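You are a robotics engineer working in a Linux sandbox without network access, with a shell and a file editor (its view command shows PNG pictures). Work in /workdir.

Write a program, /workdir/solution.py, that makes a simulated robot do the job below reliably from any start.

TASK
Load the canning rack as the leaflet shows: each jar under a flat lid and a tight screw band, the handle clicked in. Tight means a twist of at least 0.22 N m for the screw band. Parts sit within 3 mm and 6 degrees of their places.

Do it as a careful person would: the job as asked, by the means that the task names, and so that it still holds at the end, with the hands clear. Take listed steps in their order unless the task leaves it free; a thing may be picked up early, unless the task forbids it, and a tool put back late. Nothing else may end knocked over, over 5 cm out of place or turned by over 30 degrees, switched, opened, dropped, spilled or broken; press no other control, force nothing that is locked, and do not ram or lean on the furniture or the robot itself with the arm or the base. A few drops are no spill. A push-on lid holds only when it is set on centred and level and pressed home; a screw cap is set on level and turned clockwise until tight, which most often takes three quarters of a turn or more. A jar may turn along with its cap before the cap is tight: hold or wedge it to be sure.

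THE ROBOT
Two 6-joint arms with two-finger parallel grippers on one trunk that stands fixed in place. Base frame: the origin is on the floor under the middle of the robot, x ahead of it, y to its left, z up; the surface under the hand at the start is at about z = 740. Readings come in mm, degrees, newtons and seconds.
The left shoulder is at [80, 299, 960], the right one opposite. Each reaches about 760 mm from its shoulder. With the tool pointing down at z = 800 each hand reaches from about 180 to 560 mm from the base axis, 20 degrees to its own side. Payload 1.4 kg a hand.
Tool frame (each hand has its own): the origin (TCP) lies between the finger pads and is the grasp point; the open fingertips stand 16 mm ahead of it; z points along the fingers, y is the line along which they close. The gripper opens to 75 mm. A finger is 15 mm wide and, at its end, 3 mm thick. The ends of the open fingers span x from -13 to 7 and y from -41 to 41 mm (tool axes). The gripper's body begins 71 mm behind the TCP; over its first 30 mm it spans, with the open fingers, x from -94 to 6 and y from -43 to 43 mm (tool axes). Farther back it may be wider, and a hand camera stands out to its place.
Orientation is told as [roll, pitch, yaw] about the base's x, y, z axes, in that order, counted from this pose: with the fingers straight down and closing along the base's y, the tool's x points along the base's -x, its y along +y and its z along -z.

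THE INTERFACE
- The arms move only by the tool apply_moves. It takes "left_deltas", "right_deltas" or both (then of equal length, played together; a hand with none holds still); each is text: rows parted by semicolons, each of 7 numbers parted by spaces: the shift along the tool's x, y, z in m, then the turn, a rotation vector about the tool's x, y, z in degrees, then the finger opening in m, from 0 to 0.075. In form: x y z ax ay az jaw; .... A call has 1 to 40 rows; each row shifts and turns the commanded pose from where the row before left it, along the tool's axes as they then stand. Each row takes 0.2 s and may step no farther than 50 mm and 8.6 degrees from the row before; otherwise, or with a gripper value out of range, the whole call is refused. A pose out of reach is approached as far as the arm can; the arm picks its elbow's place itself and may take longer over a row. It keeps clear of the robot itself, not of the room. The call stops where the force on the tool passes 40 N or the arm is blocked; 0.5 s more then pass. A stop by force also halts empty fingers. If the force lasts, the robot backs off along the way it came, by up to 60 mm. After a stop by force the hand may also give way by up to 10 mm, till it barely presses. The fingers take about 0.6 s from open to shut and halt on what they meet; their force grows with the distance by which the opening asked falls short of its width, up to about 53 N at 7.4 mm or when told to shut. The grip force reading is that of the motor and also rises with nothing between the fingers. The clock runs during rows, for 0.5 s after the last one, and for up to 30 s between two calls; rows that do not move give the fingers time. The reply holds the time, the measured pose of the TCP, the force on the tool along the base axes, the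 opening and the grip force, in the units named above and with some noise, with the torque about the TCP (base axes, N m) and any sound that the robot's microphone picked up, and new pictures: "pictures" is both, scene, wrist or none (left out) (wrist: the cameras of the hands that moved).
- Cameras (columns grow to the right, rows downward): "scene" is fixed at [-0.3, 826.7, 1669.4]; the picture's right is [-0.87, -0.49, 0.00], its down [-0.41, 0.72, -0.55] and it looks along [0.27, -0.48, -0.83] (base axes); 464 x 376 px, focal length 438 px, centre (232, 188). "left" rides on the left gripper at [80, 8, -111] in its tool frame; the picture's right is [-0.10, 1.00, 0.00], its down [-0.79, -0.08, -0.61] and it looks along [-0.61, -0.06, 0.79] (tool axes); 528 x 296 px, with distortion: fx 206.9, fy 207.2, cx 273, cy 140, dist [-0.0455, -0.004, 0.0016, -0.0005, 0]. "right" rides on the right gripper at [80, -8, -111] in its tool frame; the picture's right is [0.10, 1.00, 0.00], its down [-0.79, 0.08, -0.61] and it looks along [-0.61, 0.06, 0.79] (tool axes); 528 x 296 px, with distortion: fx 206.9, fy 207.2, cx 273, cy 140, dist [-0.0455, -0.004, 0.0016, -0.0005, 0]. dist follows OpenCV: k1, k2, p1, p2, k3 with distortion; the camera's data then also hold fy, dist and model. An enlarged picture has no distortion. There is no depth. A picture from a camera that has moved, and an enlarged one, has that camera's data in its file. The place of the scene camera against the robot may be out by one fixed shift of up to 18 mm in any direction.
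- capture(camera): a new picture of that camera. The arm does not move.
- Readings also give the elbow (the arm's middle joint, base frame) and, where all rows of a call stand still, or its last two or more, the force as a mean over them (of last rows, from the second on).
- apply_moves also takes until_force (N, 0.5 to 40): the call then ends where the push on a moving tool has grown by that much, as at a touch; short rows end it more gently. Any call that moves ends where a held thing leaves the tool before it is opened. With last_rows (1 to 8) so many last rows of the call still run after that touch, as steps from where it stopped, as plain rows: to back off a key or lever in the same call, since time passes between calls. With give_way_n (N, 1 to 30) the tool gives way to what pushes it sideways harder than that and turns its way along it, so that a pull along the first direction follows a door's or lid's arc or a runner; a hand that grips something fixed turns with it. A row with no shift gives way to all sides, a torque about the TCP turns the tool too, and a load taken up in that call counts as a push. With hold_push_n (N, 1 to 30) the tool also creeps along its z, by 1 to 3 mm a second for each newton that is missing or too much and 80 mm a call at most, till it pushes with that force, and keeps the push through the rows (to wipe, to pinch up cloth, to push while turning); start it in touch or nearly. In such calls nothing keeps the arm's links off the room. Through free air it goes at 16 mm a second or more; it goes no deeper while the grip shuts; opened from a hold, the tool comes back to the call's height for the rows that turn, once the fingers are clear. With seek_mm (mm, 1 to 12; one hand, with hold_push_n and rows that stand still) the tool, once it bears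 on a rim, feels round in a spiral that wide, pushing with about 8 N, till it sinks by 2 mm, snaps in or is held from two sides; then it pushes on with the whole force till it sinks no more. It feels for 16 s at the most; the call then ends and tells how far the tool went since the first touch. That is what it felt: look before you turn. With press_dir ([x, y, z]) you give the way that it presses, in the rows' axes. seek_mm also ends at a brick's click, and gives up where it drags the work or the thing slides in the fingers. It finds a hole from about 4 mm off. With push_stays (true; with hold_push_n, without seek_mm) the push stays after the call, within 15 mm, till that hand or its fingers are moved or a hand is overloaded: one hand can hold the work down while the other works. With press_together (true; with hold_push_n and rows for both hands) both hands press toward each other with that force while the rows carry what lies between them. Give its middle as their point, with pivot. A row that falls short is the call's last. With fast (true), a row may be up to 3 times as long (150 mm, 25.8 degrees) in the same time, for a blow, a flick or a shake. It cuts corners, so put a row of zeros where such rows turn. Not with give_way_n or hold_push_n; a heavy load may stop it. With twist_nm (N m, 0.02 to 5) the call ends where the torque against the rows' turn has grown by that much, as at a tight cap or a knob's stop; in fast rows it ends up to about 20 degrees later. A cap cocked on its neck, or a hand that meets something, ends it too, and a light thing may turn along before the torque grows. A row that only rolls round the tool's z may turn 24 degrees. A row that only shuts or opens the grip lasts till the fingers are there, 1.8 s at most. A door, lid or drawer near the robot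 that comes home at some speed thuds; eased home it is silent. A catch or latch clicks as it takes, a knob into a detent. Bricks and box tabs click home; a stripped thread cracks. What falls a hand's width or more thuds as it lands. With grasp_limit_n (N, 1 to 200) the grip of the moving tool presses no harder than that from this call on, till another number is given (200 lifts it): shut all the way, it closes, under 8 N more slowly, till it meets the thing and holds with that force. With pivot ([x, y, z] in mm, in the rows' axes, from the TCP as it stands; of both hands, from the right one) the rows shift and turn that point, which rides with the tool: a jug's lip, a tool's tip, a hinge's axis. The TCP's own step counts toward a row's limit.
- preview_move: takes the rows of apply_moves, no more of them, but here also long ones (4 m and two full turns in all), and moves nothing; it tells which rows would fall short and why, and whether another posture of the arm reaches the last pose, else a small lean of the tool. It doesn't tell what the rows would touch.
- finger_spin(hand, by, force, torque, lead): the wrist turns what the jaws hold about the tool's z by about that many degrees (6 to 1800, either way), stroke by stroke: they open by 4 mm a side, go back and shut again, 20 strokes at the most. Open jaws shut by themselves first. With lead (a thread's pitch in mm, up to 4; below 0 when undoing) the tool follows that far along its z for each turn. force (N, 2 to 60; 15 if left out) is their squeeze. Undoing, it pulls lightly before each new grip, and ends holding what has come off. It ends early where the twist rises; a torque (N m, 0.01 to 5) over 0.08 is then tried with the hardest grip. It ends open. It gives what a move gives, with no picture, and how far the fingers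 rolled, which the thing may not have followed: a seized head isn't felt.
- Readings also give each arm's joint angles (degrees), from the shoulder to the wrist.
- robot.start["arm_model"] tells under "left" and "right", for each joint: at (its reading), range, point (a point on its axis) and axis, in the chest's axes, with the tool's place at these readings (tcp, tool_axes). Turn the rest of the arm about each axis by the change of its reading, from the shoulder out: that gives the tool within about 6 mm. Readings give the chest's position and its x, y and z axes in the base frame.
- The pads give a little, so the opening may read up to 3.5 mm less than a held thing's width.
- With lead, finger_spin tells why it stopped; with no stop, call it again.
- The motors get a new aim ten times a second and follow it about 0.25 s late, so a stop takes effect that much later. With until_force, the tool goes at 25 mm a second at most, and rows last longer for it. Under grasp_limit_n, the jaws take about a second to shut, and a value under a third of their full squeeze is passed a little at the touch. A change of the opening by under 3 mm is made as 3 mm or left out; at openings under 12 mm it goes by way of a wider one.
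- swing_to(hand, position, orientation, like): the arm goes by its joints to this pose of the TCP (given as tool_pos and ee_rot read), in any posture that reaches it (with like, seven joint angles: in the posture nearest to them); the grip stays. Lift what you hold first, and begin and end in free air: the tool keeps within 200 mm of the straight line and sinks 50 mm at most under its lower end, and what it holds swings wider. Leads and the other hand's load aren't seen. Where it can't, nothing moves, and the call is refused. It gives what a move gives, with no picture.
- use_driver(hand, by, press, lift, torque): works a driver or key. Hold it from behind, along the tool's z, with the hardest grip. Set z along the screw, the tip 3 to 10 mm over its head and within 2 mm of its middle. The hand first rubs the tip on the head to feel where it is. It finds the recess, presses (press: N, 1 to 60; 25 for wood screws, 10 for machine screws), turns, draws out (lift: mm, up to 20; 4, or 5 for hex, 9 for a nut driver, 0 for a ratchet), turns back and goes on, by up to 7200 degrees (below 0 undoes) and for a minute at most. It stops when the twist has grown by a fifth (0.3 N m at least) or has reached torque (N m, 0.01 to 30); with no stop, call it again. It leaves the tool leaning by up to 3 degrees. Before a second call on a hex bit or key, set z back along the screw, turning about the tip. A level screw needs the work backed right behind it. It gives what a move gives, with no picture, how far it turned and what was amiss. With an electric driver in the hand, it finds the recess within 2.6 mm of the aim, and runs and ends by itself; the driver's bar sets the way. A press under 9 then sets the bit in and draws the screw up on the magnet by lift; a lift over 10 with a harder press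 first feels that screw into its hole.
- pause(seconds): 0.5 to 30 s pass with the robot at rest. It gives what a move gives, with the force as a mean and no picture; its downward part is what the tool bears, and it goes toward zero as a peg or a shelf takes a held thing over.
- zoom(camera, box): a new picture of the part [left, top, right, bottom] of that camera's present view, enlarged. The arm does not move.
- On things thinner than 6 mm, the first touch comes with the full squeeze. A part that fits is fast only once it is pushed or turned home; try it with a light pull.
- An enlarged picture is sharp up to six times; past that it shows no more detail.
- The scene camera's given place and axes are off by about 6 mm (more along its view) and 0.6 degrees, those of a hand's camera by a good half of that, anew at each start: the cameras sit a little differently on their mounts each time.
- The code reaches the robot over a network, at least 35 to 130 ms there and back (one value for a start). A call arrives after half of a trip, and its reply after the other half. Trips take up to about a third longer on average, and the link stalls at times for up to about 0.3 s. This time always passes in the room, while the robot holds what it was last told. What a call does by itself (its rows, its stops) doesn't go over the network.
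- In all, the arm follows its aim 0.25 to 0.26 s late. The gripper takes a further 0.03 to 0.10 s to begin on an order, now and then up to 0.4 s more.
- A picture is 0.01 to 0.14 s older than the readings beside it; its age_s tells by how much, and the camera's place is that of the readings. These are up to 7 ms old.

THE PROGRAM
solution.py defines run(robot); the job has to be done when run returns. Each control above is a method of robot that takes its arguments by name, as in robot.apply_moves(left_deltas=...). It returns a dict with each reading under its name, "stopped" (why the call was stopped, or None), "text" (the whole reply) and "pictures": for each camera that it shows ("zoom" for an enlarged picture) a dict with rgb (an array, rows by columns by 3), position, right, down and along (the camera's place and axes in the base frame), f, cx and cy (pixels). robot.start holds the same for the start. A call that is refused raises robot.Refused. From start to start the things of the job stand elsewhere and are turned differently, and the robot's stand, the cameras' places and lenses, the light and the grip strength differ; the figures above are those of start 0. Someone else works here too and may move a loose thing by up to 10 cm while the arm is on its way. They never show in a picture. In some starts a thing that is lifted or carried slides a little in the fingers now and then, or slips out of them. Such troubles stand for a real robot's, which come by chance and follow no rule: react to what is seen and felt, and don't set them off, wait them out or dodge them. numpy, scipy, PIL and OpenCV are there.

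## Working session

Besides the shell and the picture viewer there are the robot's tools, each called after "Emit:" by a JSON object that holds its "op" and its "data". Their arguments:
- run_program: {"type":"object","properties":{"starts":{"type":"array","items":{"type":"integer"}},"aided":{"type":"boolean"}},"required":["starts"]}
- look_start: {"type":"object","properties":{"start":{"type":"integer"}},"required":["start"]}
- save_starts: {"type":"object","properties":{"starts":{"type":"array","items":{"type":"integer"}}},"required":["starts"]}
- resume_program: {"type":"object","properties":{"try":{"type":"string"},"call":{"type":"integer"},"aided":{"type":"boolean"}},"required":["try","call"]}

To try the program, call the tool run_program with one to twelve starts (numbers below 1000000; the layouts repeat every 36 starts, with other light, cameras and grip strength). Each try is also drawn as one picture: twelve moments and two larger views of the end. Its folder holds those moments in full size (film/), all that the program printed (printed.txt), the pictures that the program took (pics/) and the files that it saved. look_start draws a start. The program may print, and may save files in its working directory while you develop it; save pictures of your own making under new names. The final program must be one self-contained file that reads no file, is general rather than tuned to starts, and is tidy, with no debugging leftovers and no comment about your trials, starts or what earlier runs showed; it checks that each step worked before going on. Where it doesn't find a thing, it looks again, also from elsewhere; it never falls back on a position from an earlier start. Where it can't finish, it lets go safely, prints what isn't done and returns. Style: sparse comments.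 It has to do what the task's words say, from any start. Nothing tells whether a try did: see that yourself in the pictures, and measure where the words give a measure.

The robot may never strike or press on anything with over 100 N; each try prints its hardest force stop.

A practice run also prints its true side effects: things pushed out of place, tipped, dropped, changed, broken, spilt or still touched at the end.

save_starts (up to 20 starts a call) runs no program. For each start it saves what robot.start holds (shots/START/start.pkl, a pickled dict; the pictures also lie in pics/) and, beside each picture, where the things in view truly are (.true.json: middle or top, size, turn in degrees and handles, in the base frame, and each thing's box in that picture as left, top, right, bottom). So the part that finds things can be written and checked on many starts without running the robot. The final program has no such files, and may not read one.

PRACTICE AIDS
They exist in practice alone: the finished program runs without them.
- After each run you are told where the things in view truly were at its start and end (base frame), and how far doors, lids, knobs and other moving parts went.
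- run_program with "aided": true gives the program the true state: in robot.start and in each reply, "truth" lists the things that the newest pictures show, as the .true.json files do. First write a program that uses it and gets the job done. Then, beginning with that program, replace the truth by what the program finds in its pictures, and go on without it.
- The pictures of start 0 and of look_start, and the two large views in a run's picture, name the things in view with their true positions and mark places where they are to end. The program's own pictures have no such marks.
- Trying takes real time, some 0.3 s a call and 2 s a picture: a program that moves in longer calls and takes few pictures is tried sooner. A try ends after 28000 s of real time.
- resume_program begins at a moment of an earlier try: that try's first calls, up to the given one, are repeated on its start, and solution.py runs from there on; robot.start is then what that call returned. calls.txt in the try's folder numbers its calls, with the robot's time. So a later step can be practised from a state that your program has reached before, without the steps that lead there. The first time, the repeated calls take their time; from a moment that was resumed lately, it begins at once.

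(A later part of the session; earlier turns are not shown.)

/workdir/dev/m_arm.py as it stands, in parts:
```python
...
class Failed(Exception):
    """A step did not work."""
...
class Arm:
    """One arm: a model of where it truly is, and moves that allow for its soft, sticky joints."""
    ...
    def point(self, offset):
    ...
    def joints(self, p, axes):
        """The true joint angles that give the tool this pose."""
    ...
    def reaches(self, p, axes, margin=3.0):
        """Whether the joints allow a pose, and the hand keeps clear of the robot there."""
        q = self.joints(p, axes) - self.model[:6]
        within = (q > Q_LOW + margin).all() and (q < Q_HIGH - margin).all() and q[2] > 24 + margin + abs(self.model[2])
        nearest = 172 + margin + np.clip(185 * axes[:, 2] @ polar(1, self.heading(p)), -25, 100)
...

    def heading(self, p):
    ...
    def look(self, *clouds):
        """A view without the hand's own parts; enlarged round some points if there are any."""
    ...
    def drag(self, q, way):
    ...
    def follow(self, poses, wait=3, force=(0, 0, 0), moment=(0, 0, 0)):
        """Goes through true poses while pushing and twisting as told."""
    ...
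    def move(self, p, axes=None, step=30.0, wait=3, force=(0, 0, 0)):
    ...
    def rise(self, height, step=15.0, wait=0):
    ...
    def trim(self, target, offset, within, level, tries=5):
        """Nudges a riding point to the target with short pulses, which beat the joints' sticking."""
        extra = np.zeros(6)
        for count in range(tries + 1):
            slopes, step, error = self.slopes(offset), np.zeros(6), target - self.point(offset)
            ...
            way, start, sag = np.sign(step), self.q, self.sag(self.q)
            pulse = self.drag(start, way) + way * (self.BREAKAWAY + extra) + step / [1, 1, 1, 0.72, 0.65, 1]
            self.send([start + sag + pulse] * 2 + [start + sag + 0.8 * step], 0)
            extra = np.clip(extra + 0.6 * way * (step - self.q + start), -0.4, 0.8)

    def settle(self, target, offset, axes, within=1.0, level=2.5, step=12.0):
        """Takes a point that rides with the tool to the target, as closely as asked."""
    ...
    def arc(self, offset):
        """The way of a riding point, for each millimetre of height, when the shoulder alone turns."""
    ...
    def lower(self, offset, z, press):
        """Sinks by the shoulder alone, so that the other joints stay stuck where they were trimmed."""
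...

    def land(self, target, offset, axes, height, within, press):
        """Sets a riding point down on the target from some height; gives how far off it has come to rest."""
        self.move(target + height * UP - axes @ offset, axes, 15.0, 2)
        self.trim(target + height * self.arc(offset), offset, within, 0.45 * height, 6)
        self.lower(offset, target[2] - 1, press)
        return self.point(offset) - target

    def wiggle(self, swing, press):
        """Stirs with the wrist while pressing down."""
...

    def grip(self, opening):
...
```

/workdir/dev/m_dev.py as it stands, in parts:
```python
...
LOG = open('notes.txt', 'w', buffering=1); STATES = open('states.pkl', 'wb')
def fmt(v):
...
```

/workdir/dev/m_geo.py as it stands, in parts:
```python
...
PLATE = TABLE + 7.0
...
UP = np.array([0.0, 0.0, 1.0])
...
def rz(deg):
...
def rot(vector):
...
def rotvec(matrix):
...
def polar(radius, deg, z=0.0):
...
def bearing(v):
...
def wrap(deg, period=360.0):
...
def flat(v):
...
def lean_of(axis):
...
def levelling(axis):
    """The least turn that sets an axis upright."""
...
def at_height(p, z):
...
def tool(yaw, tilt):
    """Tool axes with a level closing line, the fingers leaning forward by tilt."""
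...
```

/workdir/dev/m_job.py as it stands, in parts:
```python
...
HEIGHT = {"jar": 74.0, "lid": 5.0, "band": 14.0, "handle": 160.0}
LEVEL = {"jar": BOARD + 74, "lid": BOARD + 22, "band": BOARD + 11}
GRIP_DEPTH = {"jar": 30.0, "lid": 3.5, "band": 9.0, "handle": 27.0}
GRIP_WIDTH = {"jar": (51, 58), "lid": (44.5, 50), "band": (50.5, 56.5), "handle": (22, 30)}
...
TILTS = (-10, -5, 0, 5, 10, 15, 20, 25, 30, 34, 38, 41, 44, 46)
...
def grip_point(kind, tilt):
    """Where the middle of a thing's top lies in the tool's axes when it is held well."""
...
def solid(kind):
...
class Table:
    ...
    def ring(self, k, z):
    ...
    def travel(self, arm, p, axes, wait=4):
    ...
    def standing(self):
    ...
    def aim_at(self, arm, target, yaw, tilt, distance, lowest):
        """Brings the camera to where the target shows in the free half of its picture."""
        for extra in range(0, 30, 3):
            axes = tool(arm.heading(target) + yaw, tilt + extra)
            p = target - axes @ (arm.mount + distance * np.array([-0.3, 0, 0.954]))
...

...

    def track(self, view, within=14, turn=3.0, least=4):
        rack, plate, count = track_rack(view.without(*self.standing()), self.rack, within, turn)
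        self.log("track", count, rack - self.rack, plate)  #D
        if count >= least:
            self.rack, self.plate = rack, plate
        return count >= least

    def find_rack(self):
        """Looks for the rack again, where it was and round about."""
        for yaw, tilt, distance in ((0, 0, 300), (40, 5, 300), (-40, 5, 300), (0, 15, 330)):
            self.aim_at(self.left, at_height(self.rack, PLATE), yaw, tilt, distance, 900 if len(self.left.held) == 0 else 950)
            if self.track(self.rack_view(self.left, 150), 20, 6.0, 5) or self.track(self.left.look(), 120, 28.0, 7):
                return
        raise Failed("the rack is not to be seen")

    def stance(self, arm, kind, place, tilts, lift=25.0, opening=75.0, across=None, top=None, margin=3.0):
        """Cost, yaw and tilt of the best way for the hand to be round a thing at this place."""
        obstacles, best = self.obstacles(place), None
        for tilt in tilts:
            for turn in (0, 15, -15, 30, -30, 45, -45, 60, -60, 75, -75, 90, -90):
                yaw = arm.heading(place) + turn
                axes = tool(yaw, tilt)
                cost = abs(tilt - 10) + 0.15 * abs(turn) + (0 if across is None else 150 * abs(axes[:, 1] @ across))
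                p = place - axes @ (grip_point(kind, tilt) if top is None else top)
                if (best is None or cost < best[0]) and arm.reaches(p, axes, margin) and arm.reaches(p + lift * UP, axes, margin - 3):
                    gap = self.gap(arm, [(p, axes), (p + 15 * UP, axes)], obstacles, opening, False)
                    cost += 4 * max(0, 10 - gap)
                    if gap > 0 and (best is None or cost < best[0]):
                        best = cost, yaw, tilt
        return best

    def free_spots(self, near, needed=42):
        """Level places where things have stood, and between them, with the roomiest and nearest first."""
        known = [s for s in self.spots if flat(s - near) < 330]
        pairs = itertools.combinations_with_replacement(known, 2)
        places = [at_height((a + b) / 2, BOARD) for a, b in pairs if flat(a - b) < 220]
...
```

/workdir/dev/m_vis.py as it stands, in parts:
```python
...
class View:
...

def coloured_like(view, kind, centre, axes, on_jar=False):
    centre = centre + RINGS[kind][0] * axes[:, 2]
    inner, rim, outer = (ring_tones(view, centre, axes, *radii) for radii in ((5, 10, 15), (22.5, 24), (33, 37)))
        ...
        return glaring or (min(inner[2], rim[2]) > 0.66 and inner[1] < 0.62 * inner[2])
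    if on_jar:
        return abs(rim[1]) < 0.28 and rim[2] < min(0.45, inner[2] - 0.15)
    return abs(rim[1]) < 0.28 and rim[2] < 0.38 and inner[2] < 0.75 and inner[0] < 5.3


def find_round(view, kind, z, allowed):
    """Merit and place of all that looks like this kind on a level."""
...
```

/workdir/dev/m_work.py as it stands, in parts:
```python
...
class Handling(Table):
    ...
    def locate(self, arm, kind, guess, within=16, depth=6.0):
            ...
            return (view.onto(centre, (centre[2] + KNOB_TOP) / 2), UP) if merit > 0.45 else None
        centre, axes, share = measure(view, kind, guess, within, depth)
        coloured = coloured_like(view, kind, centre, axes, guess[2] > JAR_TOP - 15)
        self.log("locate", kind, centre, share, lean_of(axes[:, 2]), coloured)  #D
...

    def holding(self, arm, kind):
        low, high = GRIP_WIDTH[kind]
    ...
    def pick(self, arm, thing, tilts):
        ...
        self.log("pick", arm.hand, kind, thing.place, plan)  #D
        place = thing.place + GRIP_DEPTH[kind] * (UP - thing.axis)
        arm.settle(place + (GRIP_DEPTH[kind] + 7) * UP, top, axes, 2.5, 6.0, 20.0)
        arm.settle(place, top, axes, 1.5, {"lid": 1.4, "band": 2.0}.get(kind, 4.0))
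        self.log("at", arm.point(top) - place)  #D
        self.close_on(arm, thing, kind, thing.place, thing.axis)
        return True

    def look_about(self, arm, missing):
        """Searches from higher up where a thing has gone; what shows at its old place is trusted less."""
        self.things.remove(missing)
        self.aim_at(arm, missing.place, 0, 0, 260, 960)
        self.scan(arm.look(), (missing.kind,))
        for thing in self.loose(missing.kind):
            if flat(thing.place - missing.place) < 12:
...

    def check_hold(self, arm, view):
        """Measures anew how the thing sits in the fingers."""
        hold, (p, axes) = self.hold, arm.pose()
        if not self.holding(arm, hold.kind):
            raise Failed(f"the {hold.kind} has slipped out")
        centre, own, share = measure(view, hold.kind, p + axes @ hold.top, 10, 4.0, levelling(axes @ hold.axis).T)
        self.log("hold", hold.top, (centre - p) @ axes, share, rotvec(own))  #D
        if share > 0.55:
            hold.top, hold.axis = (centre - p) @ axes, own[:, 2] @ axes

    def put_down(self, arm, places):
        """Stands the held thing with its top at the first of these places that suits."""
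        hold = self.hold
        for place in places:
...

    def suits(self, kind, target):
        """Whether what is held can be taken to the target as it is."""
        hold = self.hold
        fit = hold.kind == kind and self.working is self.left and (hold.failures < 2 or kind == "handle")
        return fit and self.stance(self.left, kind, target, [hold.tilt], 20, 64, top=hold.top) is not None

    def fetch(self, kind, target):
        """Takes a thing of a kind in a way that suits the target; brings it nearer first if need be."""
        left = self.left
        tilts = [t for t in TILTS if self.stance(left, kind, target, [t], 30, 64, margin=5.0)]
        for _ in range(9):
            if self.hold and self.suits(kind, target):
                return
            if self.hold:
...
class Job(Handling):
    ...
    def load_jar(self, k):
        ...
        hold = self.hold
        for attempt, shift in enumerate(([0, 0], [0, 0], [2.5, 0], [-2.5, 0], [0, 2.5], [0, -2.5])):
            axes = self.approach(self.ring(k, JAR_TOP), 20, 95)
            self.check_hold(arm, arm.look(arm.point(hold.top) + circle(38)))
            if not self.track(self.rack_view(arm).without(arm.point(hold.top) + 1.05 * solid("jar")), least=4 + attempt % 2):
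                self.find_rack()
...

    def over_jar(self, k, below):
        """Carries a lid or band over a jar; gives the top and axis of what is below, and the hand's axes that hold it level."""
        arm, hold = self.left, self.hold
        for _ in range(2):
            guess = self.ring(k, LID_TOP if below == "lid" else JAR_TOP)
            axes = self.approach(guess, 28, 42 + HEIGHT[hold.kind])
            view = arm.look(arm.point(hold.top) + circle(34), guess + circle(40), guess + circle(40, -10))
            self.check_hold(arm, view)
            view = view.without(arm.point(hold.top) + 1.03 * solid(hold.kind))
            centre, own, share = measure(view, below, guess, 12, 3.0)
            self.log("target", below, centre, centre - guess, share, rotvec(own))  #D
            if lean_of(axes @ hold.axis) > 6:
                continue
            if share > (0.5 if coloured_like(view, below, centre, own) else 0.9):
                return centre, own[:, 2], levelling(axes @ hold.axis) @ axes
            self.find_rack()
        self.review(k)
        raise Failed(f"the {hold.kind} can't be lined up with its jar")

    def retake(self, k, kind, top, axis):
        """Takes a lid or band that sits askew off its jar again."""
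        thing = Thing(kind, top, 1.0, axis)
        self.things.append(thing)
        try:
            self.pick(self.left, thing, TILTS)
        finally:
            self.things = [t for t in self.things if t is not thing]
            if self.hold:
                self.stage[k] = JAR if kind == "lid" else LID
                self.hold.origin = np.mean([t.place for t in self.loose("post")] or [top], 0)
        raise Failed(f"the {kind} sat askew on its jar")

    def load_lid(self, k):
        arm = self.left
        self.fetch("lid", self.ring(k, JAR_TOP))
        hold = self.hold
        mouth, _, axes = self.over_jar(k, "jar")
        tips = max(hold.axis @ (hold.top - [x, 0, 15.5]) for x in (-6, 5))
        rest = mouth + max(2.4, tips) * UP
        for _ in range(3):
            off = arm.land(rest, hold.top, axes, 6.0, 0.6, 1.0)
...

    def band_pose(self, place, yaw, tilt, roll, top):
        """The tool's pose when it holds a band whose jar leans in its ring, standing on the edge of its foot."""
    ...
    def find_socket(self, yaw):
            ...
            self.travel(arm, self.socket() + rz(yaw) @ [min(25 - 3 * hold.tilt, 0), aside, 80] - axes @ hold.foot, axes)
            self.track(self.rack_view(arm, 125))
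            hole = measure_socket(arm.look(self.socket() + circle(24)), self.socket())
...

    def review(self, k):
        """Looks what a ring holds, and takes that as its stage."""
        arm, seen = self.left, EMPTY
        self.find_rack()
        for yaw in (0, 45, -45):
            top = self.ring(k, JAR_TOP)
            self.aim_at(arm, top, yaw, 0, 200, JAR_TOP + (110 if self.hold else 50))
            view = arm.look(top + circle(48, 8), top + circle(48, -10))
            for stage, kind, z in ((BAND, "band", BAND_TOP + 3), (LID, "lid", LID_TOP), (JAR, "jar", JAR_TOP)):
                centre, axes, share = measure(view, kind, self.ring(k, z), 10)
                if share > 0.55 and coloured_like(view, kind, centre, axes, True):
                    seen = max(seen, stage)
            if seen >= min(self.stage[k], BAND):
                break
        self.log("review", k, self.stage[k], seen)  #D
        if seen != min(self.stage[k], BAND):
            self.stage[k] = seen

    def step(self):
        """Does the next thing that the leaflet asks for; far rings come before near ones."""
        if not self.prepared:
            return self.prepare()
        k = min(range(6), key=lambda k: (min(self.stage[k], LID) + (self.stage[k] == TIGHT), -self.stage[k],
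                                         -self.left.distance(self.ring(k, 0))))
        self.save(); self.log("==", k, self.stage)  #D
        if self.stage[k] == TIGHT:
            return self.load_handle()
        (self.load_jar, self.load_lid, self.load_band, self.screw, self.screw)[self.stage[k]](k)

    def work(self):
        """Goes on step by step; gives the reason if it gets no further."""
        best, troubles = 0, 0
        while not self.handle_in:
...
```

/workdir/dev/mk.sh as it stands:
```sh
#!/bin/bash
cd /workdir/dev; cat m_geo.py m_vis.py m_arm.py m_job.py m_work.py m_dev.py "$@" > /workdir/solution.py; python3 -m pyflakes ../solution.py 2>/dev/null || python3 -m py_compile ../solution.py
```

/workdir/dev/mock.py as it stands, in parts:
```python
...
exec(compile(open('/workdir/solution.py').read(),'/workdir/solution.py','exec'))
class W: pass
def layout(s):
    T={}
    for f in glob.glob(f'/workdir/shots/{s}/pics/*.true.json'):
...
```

```bash
cd /workdir/dev; python3 - <<'EOF'
import re
def sub(fn, old, new, count=1):
    s=open(fn).read(); assert s.count(old)==count, (fn, old[:60], s.count(old)); open(fn,'w').write(s.replace(old,new))
def between(fn, a, b, new):
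    s=open(fn).read(); i=s.index(a); j=s.index(b,i); open(fn,'w').write(s[:i]+new+s[j:])

# ---- arm
sub('m_arm.py','and q[2] > 24 + margin + abs(self.model[2])','and q[2] > 35 + margin')
sub('m_arm.py','''        extra = np.zeros(6)
        for count''','''        extra = np.zeros((2, 6))
        for count''')
sub('m_arm.py','''            pulse = self.drag(start, way) + way * (self.BREAKAWAY + extra) + step / [1, 1, 1, 0.72, 0.65, 1]
''','''            sense = (way > 0).astype(int), np.arange(6)
            pulse = self.drag(start, way) + way * (self.BREAKAWAY + extra[sense]) + step / [1, 1, 1, 0.72, 0.65, 1]
''')
sub('m_arm.py','extra = np.clip(extra + 0.6 * way * (step - self.q + start), -0.4, 0.8)','extra[sense] = np.clip(extra[sense] + 0.6 * way * (step - self.q + start), -0.4, 0.8)')
between('m_arm.py','    def land(self','    def wiggle','''    def land(self, target, offset, axes, height, within, press):
        """Sets a riding point down on the target from some height; gives how far off it has come to rest."""
        self.move(target + height * UP - axes @ offset, axes, 15.0, 2)
        self.trim(target + height * self.arc(offset), offset, within, 0.45 * height, 6)
        self.lower(offset, target[2] - 1, press)
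        return self.point(offset) - target

''')

# ---- vision
sub('m_vis.py','def coloured_like(view, kind, centre, axes, on_jar=False):\n','def coloured_like(view, kind, centre, axes):\n')
sub('m_vis.py','    if on_jar:\n','    if centre[2] > PLATE + 55:\n')
sub('m_vis.py','def find_round(view','''def identify(view, kind, guess, within, depth):
    """Top and axis of a jar, lid or band near the guess, or None."""
    centre, axes, share = measure(view, kind, guess, within, depth)
    needed = 0.5 if coloured_like(view, kind, centre, axes) else 0.85
    LOG.write(f"   identify {kind} {fmt(centre)} {fmt(centre - guess)} share {share:.2f}/{needed} lean {fmt(rotvec(axes))}\\n")  #D
    return (centre, axes[:, 2]) if share > needed and np.linalg.norm(centre - guess) < within + 12 else None


def find_round(view''')

# ---- table
between('m_job.py','GRIP_DEPTH =','TWIST =','''GRIP_DEPTH = {"jar": 30.0, "lid": 6.5, "band": 9.5, "handle": 27.0}
GRIP_WIDTH = {"jar": (51, 58), "lid": (44.5, 50), "band": (50.5, 56.5), "handle": (22, 30)}
OPENING = {"jar": 75.0, "lid": 63.0, "band": 68.0, "handle": 75.0}
SOCKET_TOP, RING_TOP, JAR_TOP, LID_TOP, BAND_TOP = PLATE + np.array([24, 31, 74, 76.2, 79.0])
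# What a ring holds; a lid is ASKEW till it has been seen to lie level
EMPTY, JAR, ASKEW, LID, BAND, TIGHT = range(6)
PHASE = (0, 1, 1, 2, 2, 3)
HOOK_LEAN = 11.0
''')
between('m_job.py','    def track(self','    def free_spots','''    def track(self, view, within=14, turn=3.0, least=4):
        """Follows the rack by its holes; three of them do to tell that it has stayed."""
        rack, plate, count = track_rack(view, self.rack, within, turn)
        self.log("track", count, rack - self.rack, plate)  #D
        if count >= least:
            self.rack, self.plate = rack, plate
        return count >= least or (count >= 3 and flat(rack - self.rack) < 4)

    def find_rack(self):
        """Looks for the rack again, where it was and round about."""
        arm = self.left
        for yaw, tilt, distance in ((0, -12, 290), (40, 0, 300), (-40, 0, 300), (0, 15, 330), (0, -12, 350)):
            self.aim_at(arm, at_height(self.rack, PLATE), yaw, tilt, distance, 900 if len(arm.held) == 0 else 950)
            if self.track(self.rack_view(arm, 150).without(*self.standing()), 20, 6.0, 5) or self.track(arm.look(), 120, 28.0, 7):
                return
        raise Failed("the rack is not to be seen")

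    def stance(self, arm, kind, place, tilts, lift=25.0, opening=None, across=None, top=None, margin=3.0):
        """Cost, yaw and tilt of the best way for the hand to be round a thing at this place."""
        obstacles, best = self.obstacles(place), None
        for tilt in tilts:
            for turn in (0, 15, -15, 30, -30, 45, -45, 60, -60, 75, -75, 90, -90):
                yaw = arm.heading(place) + turn
                axes = tool(yaw, tilt)
                cost = abs(tilt - 10) + 0.15 * abs(turn) + (0 if across is None else 150 * abs(axes[:, 1] @ across))
                p = place - axes @ (grip_point(kind, tilt) if top is None else top)
                if (best is None or cost < best[0]) and arm.reaches(p, axes, margin) and arm.reaches(p + lift * UP, axes, margin - 3):
                    gap = self.gap(arm, [(p, axes), (p + 15 * UP, axes)], obstacles, opening or OPENING[kind], False)
                    # a nearly straight elbow makes the hand's height hard to set
                    cost += 4 * max(0, 10 - gap) + 0.6 * max(0, 65 - arm.joints(p, axes)[2])
                    if gap > 0 and (best is None or cost < best[0]):
                        best = cost, yaw, tilt
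        return best

''')
sub('m_job.py','''        for extra in range(0, 30, 3):
            axes = tool(arm.heading(target) + yaw, tilt + extra)''','''        for extra in range(0, 45, 3):
            axes = tool(arm.heading(target) + yaw, tilt + extra)''')

# ---- handling
between('m_work.py','        centre, axes, share = measure(view, kind, guess, within, depth)\n        coloured','    def holding','''        return identify(view, kind, guess, within, depth)

''')
between('m_work.py','        place = thing.place + GRIP_DEPTH[kind] * (UP - thing.axis)','    def look_about','''        place = thing.place + GRIP_DEPTH[kind] * (UP - thing.axis)
        arm.jaw = OPENING[kind]
        for _ in range(3):
            arm.settle(place + (GRIP_DEPTH[kind] + 7) * UP, top, axes, 2.5, 6.0, 20.0)
            arm.settle(place, top, axes, 1.5, 4.0 if GRIP_DEPTH[kind] > 20 else 2.5)
            error = arm.point(top) - place
            self.log("at", error, arm.q[2])  #D
            if flat(error) < 5 and -7 < error[2] < max(3.5, GRIP_DEPTH[kind] / 4):
                self.close_on(arm, thing, kind, thing.place, thing.axis)
                return True
        raise Failed(f"the fingers do not get round the {kind}")

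''')
between('m_work.py','    def check_hold','    def put_down','''    def check_hold(self, arm, view):
        """Measures anew how the thing sits in the fingers; tells whether it showed."""
        hold, (p, axes) = self.hold, arm.pose()
        if not self.holding(arm, hold.kind):
            raise Failed(f"the {hold.kind} has slipped out")
        centre, own, share = measure(view, hold.kind, p + axes @ hold.top, 10, 4.0, levelling(axes @ hold.axis).T)
        self.log("hold", hold.top, (centre - p) @ axes, share, rotvec(own))  #D
        seen = share > 0.55 and abs((centre - p) @ axes[:, 1]) < 3
        if seen:
            hold.top, hold.axis = (centre - p) @ axes, own[:, 2] @ axes
        return seen

''')
between('m_work.py','    def suits(self','        for _ in range(9):','''    def suits(self, kind, target):
        """Whether what is held can be taken to the target as it is."""
        hold = self.hold
        fit = hold.kind == kind and self.working is self.left and (hold.failures < 2 or kind == "handle")
        return fit and self.stance(self.left, kind, target, [hold.tilt], 20, 64, top=hold.top) is not None

    def fetch(self, kind, target):
        """Takes a thing of a kind in a way that suits the target; brings it nearer first if need be."""
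        left = self.left
        tilts = [t for t in TILTS if self.stance(left, kind, target, [t], 30, 64, margin=5.0)]
        if kind == "band":
            tilts = [t for t in tilts if self.stance(left, kind, target, [t - HOOK_LEAN], 15, 64, margin=5.0)] or tilts
''')
sub('m_work.py','''            if not self.track(self.rack_view(arm).without(arm.point(hold.top) + 1.05 * solid("jar")), least=4 + attempt % 2):''',
'''            if not self.track(self.rack_view(arm).without(arm.point(hold.top) + 1.05 * solid("jar"), *self.standing())):''')
sub('m_work.py','for attempt, shift in enumerate(([0, 0], [0, 0], [2.5, 0], [-2.5, 0], [0, 2.5], [0, -2.5])):','for shift in ([0, 0], [0, 0], [2.5, 0], [-2.5, 0], [0, 2.5], [0, -2.5]):')
sub('m_work.py','self.track(self.rack_view(arm, 125))','self.track(self.rack_view(arm, 125).without(*self.standing()))')

between('m_work.py','    def over_jar','    def band_pose','''    def over_jar(self, k, below):
        """Carries a lid or band over a jar; gives the top and axis of what is below, and the hand's axes that hold it level."""
        arm, hold = self.left, self.hold
        for attempt in range(3):
            guess = self.ring(k, LID_TOP if below == "lid" else JAR_TOP)
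            axes = self.approach(guess, 28 + 8 * attempt, 42 + HEIGHT[hold.kind])
            view = arm.look(arm.point(hold.top) + circle(34), guess + circle(40), guess + circle(40, -10))
            if not (self.check_hold(arm, view) or attempt) or lean_of(axes @ hold.axis) > 6:
                continue
            found = identify(view.without(arm.point(hold.top) + 1.03 * solid(hold.kind)), below, guess, 12, 3.0)
            if found:
                return *found, levelling(axes @ hold.axis) @ axes
            self.find_rack()
        self.review(k)
        raise Failed(f"the {hold.kind} can't be lined up with its jar")

    def load_lid(self, k):
        """Lets a lid fall the last few millimetres, so that the fingers keep clear of the jar's neck."""
        arm = self.left
        self.fetch("lid", self.ring(k, JAR_TOP))
        hold = self.hold
        mouth, _, axes = self.over_jar(k, "jar")
        tips = max(hold.axis @ (hold.top - [x, 0, 15.5]) for x in (-6, 5))
        rest = mouth + (max(HEIGHT["lid"], tips) + 1.5) * UP
        arm.move(rest + 7 * UP - axes @ hold.top, axes, 15.0, 0)
        arm.settle(rest, hold.top, axes, 0.8, 2.0)
        self.log("lid at", tips, arm.point(hold.top) - rest, arm.q[2])  #D
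        if not self.holding(arm, "lid"):
            raise Failed("the lid has slipped out")
        self.stage[k] = ASKEW
        self.release(arm, OPENING["lid"])
        arm.jaw = 75.0
        arm.rise(35, 10.0, 3)
        self.seat_lid(k)

    def seat_lid(self, k):
        """Sees that a lid lies level on its jar; if not, pinches it and the neck together, which centres it."""
        arm = self.left
        for _ in range(4):
            guess = self.ring(k, LID_TOP)
            if np.linalg.norm(arm.point(grip_point("lid", 10)) - guess - 42 * UP) > 25:
                plan = self.stance(arm, "lid", guess, TILTS)
                self.travel(arm, guess + 42 * UP - tool(*plan[1:]) @ grip_point("lid", plan[2]), tool(*plan[1:]))
            found = self.locate(arm, "lid", guess, 14, 3.0)
            if found is None:
                self.review(k)
                raise Failed("the lid does not show on its jar")
            top, axis = found
            self.log("lid off", top - guess, lean_of(axis), self.true("flat", top), self.true("jelly", top))  #D
            if lean_of(axis) < 3.3 and flat(top - guess) < 7:
                self.stage[k] = LID
                return
            way = bearing(top - guess if lean_of(axis) < 3.3 else -axis)
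            place = at_height(top - polar(1.5, way), guess[2] - 2)
            plan = self.stance(arm, "lid", place, TILTS, across=polar(1, way + 90))
            if plan is None:
                break
            axes, held = tool(*plan[1:]), grip_point("lid", plan[2])
            self.travel(arm, place + 22 * UP - axes @ held, axes, 0)
            arm.jaw = OPENING["lid"]
            arm.settle(place, held, axes, 1.2, 2.0)
            self.log("pinch", wrap(plan[1] + 90 - way, 180), plan[2], arm.point(held) - place)  #D
            arm.grip(46.5)
            self.log("  width", arm.width)  #D
            arm.grip(OPENING["lid"])
            arm.jaw = 75.0
            arm.rise(42, 10.0, 3)
        raise Failed("the lid stays askew on its jar")

    def load_band(self, k):
        arm = self.left
        self.fetch("band", self.ring(k, JAR_TOP))
        for shift in ([0, 0], [0, 0], [-3, 0], [3, 0], [0, 2], [0, -2]):
            lid, axis, axes = self.over_jar(k, "lid")
            self.log("target lid", lid - self.ring(k, LID_TOP), lean_of(axis), self.true("flat", lid))  #D
            if lean_of(axis) > 8 or flat(lid - self.ring(k, 0)) > 8:
                self.stage[k] = ASKEW
                return self.put_down(arm, self.resting_places())
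            self.hook_band(lid, axes, shift)
            if self.band_is_on(lid):
                break
        else:
            raise Failed("the band does not go over its lid")
        arm.move(arm.pose()[0], wait=0)
        self.stage[k], top = BAND, arm.point(self.hold.top)
        self.release(arm, OPENING["band"])
        self.screw(k, top)

    def hook_band(self, lid, axes, shift):
        """Hooks the band's low side over the lid, draws it back till it bears there, and lets it down level."""
        arm, foot, obstacles = self.left, self.hold.foot, self.obstacles(lid)

        def pose(way, along, depth, lean):
            leaning = rot(polar(lean, way + 90)) @ axes
            return lid + rz(way) @ [shift[0] + along, shift[1], -depth] - leaning @ foot, leaning

        def merit(way):
            poses = [pose(way, 0, depth, HOOK_LEAN) for depth in (-10, 5)]
            return min(self.gap(arm, poses, obstacles, arm.width, False), 6) - 50 * sum(not arm.reaches(*p, 0) for p in poses)

        ahead = bearing(axes[:, 1]) - 90
        way = max(ahead + np.array([0, 90, -90, 180]), key=merit)
        p, leaning = pose(way, 0.5, -10, HOOK_LEAN)
        arm.move(p, leaning, 15.0, 2)
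        arm.trim(p + leaning @ foot + 10 * (arm.arc(foot) - UP), foot, 0.9, 3.0, 4)
        arm.lower(foot, lid[2] - 3, 2.0)
        self.log("hook", way - ahead, self.hold.tilt, (arm.point(foot) - lid) @ rz(way), arm.q[2])  #D
        arm.follow([pose(way, along, 4, HOOK_LEAN) for along in (-1.5, -3.5, -5.5)], 1, -polar(0.8, way, 2.5))
        drawn = (arm.point(foot) - lid) @ rz(way) - [*shift, 0]
        self.log("  drawn", drawn)  #D
        arm.follow([pose(way, drawn[0] - 0.5, depth, lean) for depth, lean in ((5, 8), (6.5, 5), (8, 2), (9, 0))], 1, -polar(0.6, way, 3.0))
        self.log("  level", (arm.point(foot) - lid) @ rz(way))  #D
        if arm.point(foot)[2] > lid[2] - 4:
            arm.wiggle(1.0, 4.0)
            self.log("  wiggled", (arm.point(foot) - lid) @ rz(way))  #D

    def band_is_on(self, lid):
        """Whether the held band has got down to the thread; in doubt it is lifted, to see if the jar comes along."""
        arm, hold = self.left, self.hold
        seen = self.check_hold(arm, arm.look(arm.point(hold.top) + circle(36)))
        p, axes = arm.pose()
        depth = lid[2] - arm.point(hold.foot)[2]
        self.log("  depth", depth, lean_of(axes @ hold.axis), self.peek(lid))  #D
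        if seen and depth > 3 and lean_of(axes @ hold.axis) < 4.5:
            return True
        arm.move(p + 22 * UP, axes, 6.0, 3)
        view = arm.look(lid + circle(36), lid + circle(36, 30)).without(arm.point(hold.top) + solid("band"))
        tone = ring_tones(view, lid, np.eye(3), 15, 18, 21)
        self.log("  lifted", tone, self.peek(lid))  #D
        if tone[2] > 0.3 and tone[1] < 0.7 * tone[2]:
            return False
        arm.move(p, axes, 6.0, 1, -3 * UP)
        return True

    def check_band(self, k, guess):
        found = self.locate(self.left, "band", guess, 10, 5.0)
        if found is None:
            self.left.rise(35)
            self.review(k)
            raise Failed("the band does not show on its jar")
        return found[0]

''')
between('m_work.py','    def review(self','    def work(self','''    def review(self, k):
        """Looks what a ring holds, and takes that as its stage; where nothing can be made out, the stage stays."""
        arm, seen, known = self.left, [], min(self.stage[k], BAND)
        self.find_rack()
        for yaw in (0, 45, -45):
            top = self.ring(k, JAR_TOP)
            self.aim_at(arm, top, yaw, 0, 200, JAR_TOP + (110 if self.hold else 50))
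            view = arm.look(top + circle(48, 8), self.ring(k, PLATE) + circle(30))
            for stage, kind, z in ((BAND, "band", BAND_TOP + 3), (LID, "lid", LID_TOP), (JAR, "jar", JAR_TOP)):
                found = identify(view, kind, self.ring(k, z), 10, 4.0)
                if found and coloured_like(view, kind, found[0], levelling(found[1]).T):
                    seen.append(stage)
            spots = dark_spots(view, top, 30)
            if len(spots) and (flat(spots[:, None] - rack_holes(self.rack)[12 + 3 * k:][:3]).min(0) < 3.5).all():
                seen.append(EMPTY)
            if seen and max(seen) >= known:
                break
        self.log("review", k, self.stage[k], seen)  #D
        if seen and max(seen) != known:
            self.stage[k] = ASKEW if max(seen) == LID else max(seen)

    def step(self):
        """Does the next thing that the leaflet asks for; far rings come before near ones."""
        if not self.prepared:
            return self.prepare()
        k = min(range(6), key=lambda k: (PHASE[self.stage[k]], -self.stage[k], -self.left.distance(self.ring(k, 0))))
        self.save(); self.log("==", k, self.stage)  #D
        if self.stage[k] == TIGHT:
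            return self.load_handle()
        (self.load_jar, self.load_lid, self.seat_lid, self.load_band, self.screw)[self.stage[k]](k)

''')
EOF
grep -n "THREADED\|retake\|on_jar\|, 70.0)" m_*.py | grep -v "m_core\|m_cal"; ./mk.sh; python3 mock.py 0 2 7 16 18; tail -5 /tmp/mock/notes.txt; grep -c TROUBLE /tmp/mock/notes.txt
```

```text
m_work.py:581:            self.release(arm, 70.0)
m_work.py:609:        self.release(arm, 70.0)
Not done, as no band is to be seen. Still left: 1 bands to screw tight, the handle to click in.
0 clock 1600 calls 658 cpu 12 in rack {'jar': np.int64(6), 'lid': np.int64(6), 'band': np.int64(6), 'handle': np.int64(0)}
Not done, as the steps do not hold. Still left: 5 bands to screw tight, the handle to click in.
2 clock 646 calls 330 cpu 5 in rack {'jar': np.int64(6), 'lid': np.int64(6), 'band': np.int64(5), 'handle': np.int64(0)}
Not done, as the steps do not hold. Still left: 5 bands to screw tight, the handle to click in.
7 clock 678 calls 348 cpu 5 in rack {'jar': np.int64(6), 'lid': np.int64(6), 'band': np.int64(5), 'handle': np.int64(0)}
Not done, as the steps do not hold. Still left: 5 bands to screw tight, the handle to click in.
16 clock 830 calls 413 cpu 9 in rack {'jar': np.int64(6), 'lid': np.int64(6), 'band': np.int64(6), 'handle': np.int64(0)}
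Not done, as the steps do not hold. Still left: 5 bands to screw tight, the handle to click in.
18 clock 704 calls 367 cpu 7 in rack {'jar': np.int64(6), 'lid': np.int64(6), 'band': np.int64(5), 'handle': np.int64(0)}
477 697s travel 1 31.43 24
   identify lid [581.9 175.8 823.2] [-0.04 -0.48 0.00] share 1.00/0.5 lean [0.00 0.00 0.00]
479 700s lid off [-0.04 -0.48 0.00] 0.00 None None
479 700s travel 1 35.52 24
480 704s end (5 3 3 3 3 3) False
35
```

```bash
cd /workdir/dev; grep -n "== \|TROUBLE" /tmp/mock/notes.txt | tail -22; tail -42 /tmp/mock/notes.txt | head -30
```

```text
2302:108 152s == 3 (1 1 1 0 1 1)
2341:161 238s == 0 (1 1 1 1 1 1)
2353:174 258s == 5 (3 1 1 1 1 1)
2365:187 277s == 1 (3 1 1 1 1 3)
2377:205 302s == 4 (3 3 1 1 1 3)
2389:223 325s == 2 (3 3 1 1 3 3)
2401:236 343s == 3 (3 3 3 1 3 3)
2413:249 360s == 0 (3 3 3 3 3 3)
2438:278 401s TROUBLE the band does not show on its jar
2439:280 403s == 0 (4 3 3 3 3 3)
2470:331 490s == 5 (5 3 3 3 3 3)
2503:364 538s TROUBLE the band does not show on its jar
2504:366 540s == 5 (5 3 3 3 3 2)
2508:368 543s == 5 (5 3 3 3 3 3)
2541:401 591s TROUBLE the band does not show on its jar
2542:403 593s == 5 (5 3 3 3 3 2)
2546:405 596s == 5 (5 3 3 3 3 3)
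2579:438 642s TROUBLE the band does not show on its jar
2580:440 645s == 5 (5 3 3 3 3 2)
2584:442 648s == 5 (5 3 3 3 3 3)
2617:475 695s TROUBLE the band does not show on its jar
2618:477 697s == 5 (5 3 3 3 3 2)
   identify lid [581.9 175.8 823.2] [-0.04 -0.48 0.00] share 1.00/0.5 lean [0.00 0.00 0.00]
442 648s lid off [-0.04 -0.48 0.00] 0.00 None None
442 648s == 5 (5 3 3 3 3 3)
442 648s travel 1 22.81 21.81
   identify band [416.0 34.0 764.0] [0.00 0.00 0.00] share 1.00/0.5 lean [0.00 0.00 0.00]
444 651s pick left band [416.0 34.0 764.0] (20.00 -36.77 30)
446 654s at [0.39 -0.16 0.90] 111.31
447 655s width 53.50
448 656s travel 1 20.07 9.99
450 659s hold [-0.9 -0.0 7.8] [-1.0 -0.1 7.8] 1.00 [-0.01 -0.03 0.00]
   identify lid [581.9 175.8 823.2] [-0.04 -0.48 0.00] share 1.00/0.5 lean [0.00 0.00 0.00]
450 659s target lid [-0.04 -0.48 0.00] 0.00 None
456 667s hook 0.00 30.06 [-1.7 -1.0 -7.5] 43.98
457 669s   drawn [-20.3 0.4 -19.0]
458 670s   level [-40.1 0.1 -28.1]
459 670s hold [-1.0 -0.1 7.8] [-1.0 -0.1 7.8] 1.00 [1.0 4.5 0.0]
459 670s   depth 28.11 4.58 
461 672s   lifted [5.3 0.1 0.1] 
464 676s strokes 30 140.00
   identify band [532.6 187.5 796.5] [0.00 0.00 0.00] share 0.00/0.5 lean [0.00 0.00 0.00]
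467 680s travel 1 1.22 -6.56
469 685s track 15 [0.00 0.00 0.00] 747.00
469 685s travel 1 60.08 24
   identify band [582.0 176.2 829.0] [0.00 0.00 0.00] share 0.00/0.5 lean [0.00 0.00 0.00]
   identify lid [581.9 175.8 823.2] [-0.04 -0.48 0.00] share 1.00/0.5 lean [0.00 0.00 0.00]
   identify jar [581.8 176.2 821.0] [-0.15 -0.08 0.00] share 1.00/0.5 lean [0.00 0.00 0.00]
471 687s travel 1 58.69 24
   identify band [582.0 176.2 829.0] [0.00 0.00 0.00] share 0.00/0.5 lean [0.00 0.00 0.00]
   identify lid [581.9 175.8 823.2] [-0.04 -0.48 0.00] share 1.00/0.5 lean [0.00 0.00 0.00]
   identify jar [581.8 176.2 821.0] [-0.15 -0.08 0.00] share 1.00/0.5 lean [0.00 0.00 0.00]
```

```bash
cd /workdir/dev; python3 - <<'EOF'
s=open('mock.py').read()
s=s.replace("class W: pass","class W: pass\n_sag=Arm.sag\nArm.sag=lambda self,q,force=(0,0,0),moment=(0,0,0): _sag(self,q,force if self.load==0.7 else (0,0,0))")
open('mock.py','w').write(s)
EOF
sed -i 's/self.release(arm, 70.0)/self.release(arm, OPENING["band"])/' m_work.py; ./mk.sh; python3 mock.py 0 1 2 3 4 5 6 7 8 9 10 11 12 13 14 15 16 17 18 19 2>&1 | sed 's/np.int64//g'; grep -E "TROUBLE|####" /tmp/mock/notes.txt | awk '{$1="";$2="";print}' | sort | uniq -c | sort -rn | head; grep " hook " /tmp/mock/notes.txt | awk '{print $4}' | sort | uniq -c
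```

```text
0 clock 844 calls 414 cpu 7 in rack {'jar': (6), 'lid': (6), 'band': (6), 'handle': (1)}
1 clock 921 calls 450 cpu 10 in rack {'jar': (6), 'lid': (6), 'band': (6), 'handle': (1)}
2 clock 961 calls 513 cpu 7 in rack {'jar': (6), 'lid': (6), 'band': (6), 'handle': (1)}
3 clock 848 calls 411 cpu 6 in rack {'jar': (6), 'lid': (6), 'band': (6), 'handle': (1)}
4 clock 941 calls 465 cpu 11 in rack {'jar': (6), 'lid': (6), 'band': (6), 'handle': (1)}
5 clock 875 calls 436 cpu 6 in rack {'jar': (6), 'lid': (6), 'band': (6), 'handle': (1)}
6 clock 893 calls 439 cpu 7 in rack {'jar': (6), 'lid': (6), 'band': (6), 'handle': (1)}
7 clock 925 calls 465 cpu 7 in rack {'jar': (6), 'lid': (6), 'band': (6), 'handle': (1)}
8 clock 904 calls 461 cpu 7 in rack {'jar': (6), 'lid': (6), 'band': (6), 'handle': (1)}
9 clock 876 calls 432 cpu 8 in rack {'jar': (6), 'lid': (6), 'band': (6), 'handle': (1)}
10 clock 928 calls 455 cpu 10 in rack {'jar': (6), 'lid': (6), 'band': (6), 'handle': (1)}
11 clock 843 calls 412 cpu 7 in rack {'jar': (6), 'lid': (6), 'band': (6), 'handle': (1)}
Not done, as no band could be brought within reach. Still left: 1 bands to screw tight, the handle to click in.
12 clock 1958 calls 790 cpu 19 in rack {'jar': (6), 'lid': (6), 'band': (5), 'handle': (0)}
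13 clock 886 calls 432 cpu 7 in rack {'jar': (6), 'lid': (6), 'band': (6), 'handle': (1)}
14 clock 897 calls 440 cpu 7 in rack {'jar': (6), 'lid': (6), 'band': (6), 'handle': (1)}
15 clock 862 calls 422 cpu 7 in rack {'jar': (6), 'lid': (6), 'band': (6), 'handle': (1)}
16 clock 995 calls 498 cpu 11 in rack {'jar': (6), 'lid': (6), 'band': (6), 'handle': (1)}
17 clock 847 calls 420 cpu 7 in rack {'jar': (6), 'lid': (6), 'band': (6), 'handle': (1)}
18 clock 1224 calls 688 cpu 10 in rack {'jar': (6), 'lid': (6), 'band': (6), 'handle': (1)}
19 clock 835 calls 411 cpu 7 in rack {'jar': (6), 'lid': (6), 'band': (6), 'handle': (1)}
     20  
      8   TROUBLE no band could be brought within reach
    116 0.00
      3 90.00
```

```bash
cd /workdir/dev; awk '/######## 12/,/######## 13/' /tmp/mock/notes.txt | grep -v travel | grep -B40 -m1 "TROUBLE" | cut -c1-170
```

```text
441 720s stroke [0.48 0.29 -0.49] [0.00 0.00 0.00]
   identify band [413.2 252.5 829.0] [0.00 0.00 0.40] share 1.00/0.5 lean [0.00 0.00 0.00]
445 728s band height 3.03
445 728s regrip [0.38 -0.42 -0.90]
447 735s stroke [0.47 0.30 -0.50] [0.00 0.00 0.00]
   identify band [413.2 252.5 827.1] [0.00 0.00 0.40] share 1.00/0.5 lean [0.00 0.00 0.00]
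451 743s band height 1.05
451 743s regrip [0.38 -0.42 -0.90]
453 749s stroke [0.47 0.30 -0.50] [0.00 0.00 0.00]
   identify band [413.2 252.5 826.0] [0.00 0.00 0.00] share 1.00/0.5 lean [0.00 0.00 0.00]
457 757s band height 0.00
457 757s wedge plan 5 -1 80.00
458 759s regrip [-0.77 0.42 0.09]
459 760s before 
461 763s wedge -14.00 12.87 0.58 
   identify band [413.2 252.5 826.0] [0.00 0.00 0.00] share 1.00/0.5 lean [0.00 0.00 0.00]
466 769s tight ([0.11 0.37 0.00] 0.00) 
466 769s == 3 (5 5 5 3 5 5)
468 773s scan ()
470 775s scan ()
472 778s scan ()
474 781s scan ((band [682.5 -17.0 764.0] 0.80))
   identify band [682.5 -17.0 764.0] [0.00 0.00 0.00] share 1.00/0.5 lean [0.00 0.00 0.00]
477 790s draw nearer right [682.5 -17.0 764.0]
   identify band [641.6 -35.6 764.0] [0.00 0.00 0.00] share 0.00/0.5 lean [0.00 0.00 0.00]
489 819s scan ((band [682.5 -17.0 764.0] 0.80))
   identify band [682.5 -17.0 764.0] [0.00 0.00 0.00] share 1.00/0.5 lean [0.00 0.00 0.00]
491 822s draw nearer right [682.5 -17.0 764.0]
   identify band [641.6 -35.6 764.0] [0.00 0.00 0.00] share 0.00/0.5 lean [0.00 0.00 0.00]
503 851s scan ((band [682.5 -17.0 764.0] 0.80))
   identify band [682.5 -17.0 764.0] [0.00 0.00 0.00] share 1.00/0.5 lean [0.00 0.00 0.00]
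505 854s draw nearer right [682.5 -17.0 764.0]
   identify band [641.6 -35.6 764.0] [0.00 0.00 0.00] share 0.00/0.5 lean [0.00 0.00 0.00]
517 883s scan ((band [682.5 -17.0 764.0] 0.80))
   identify band [682.5 -17.0 764.0] [0.00 0.00 0.00] share 1.00/0.5 lean [0.00 0.00 0.00]
519 887s draw nearer right [682.5 -17.0 764.0]
   identify band [641.6 -35.6 764.0] [0.00 0.00 0.00] share 0.00/0.5 lean [0.00 0.00 0.00]
531 916s scan ((band [682.5 -17.0 764.0] 0.80))
   identify band [682.5 -17.0 764.0] [0.00 0.00 0.00] share 1.00/0.5 lean [0.00 0.00 0.00]
533 919s draw nearer right [682.5 -17.0 764.0]
541 937s TROUBLE no band could be brought within reach
```

```bash
cd /workdir/dev; mkdir -p old/s024; cp m_*.py old/s024/; ./mk.sh
```

```text
(no output)
```

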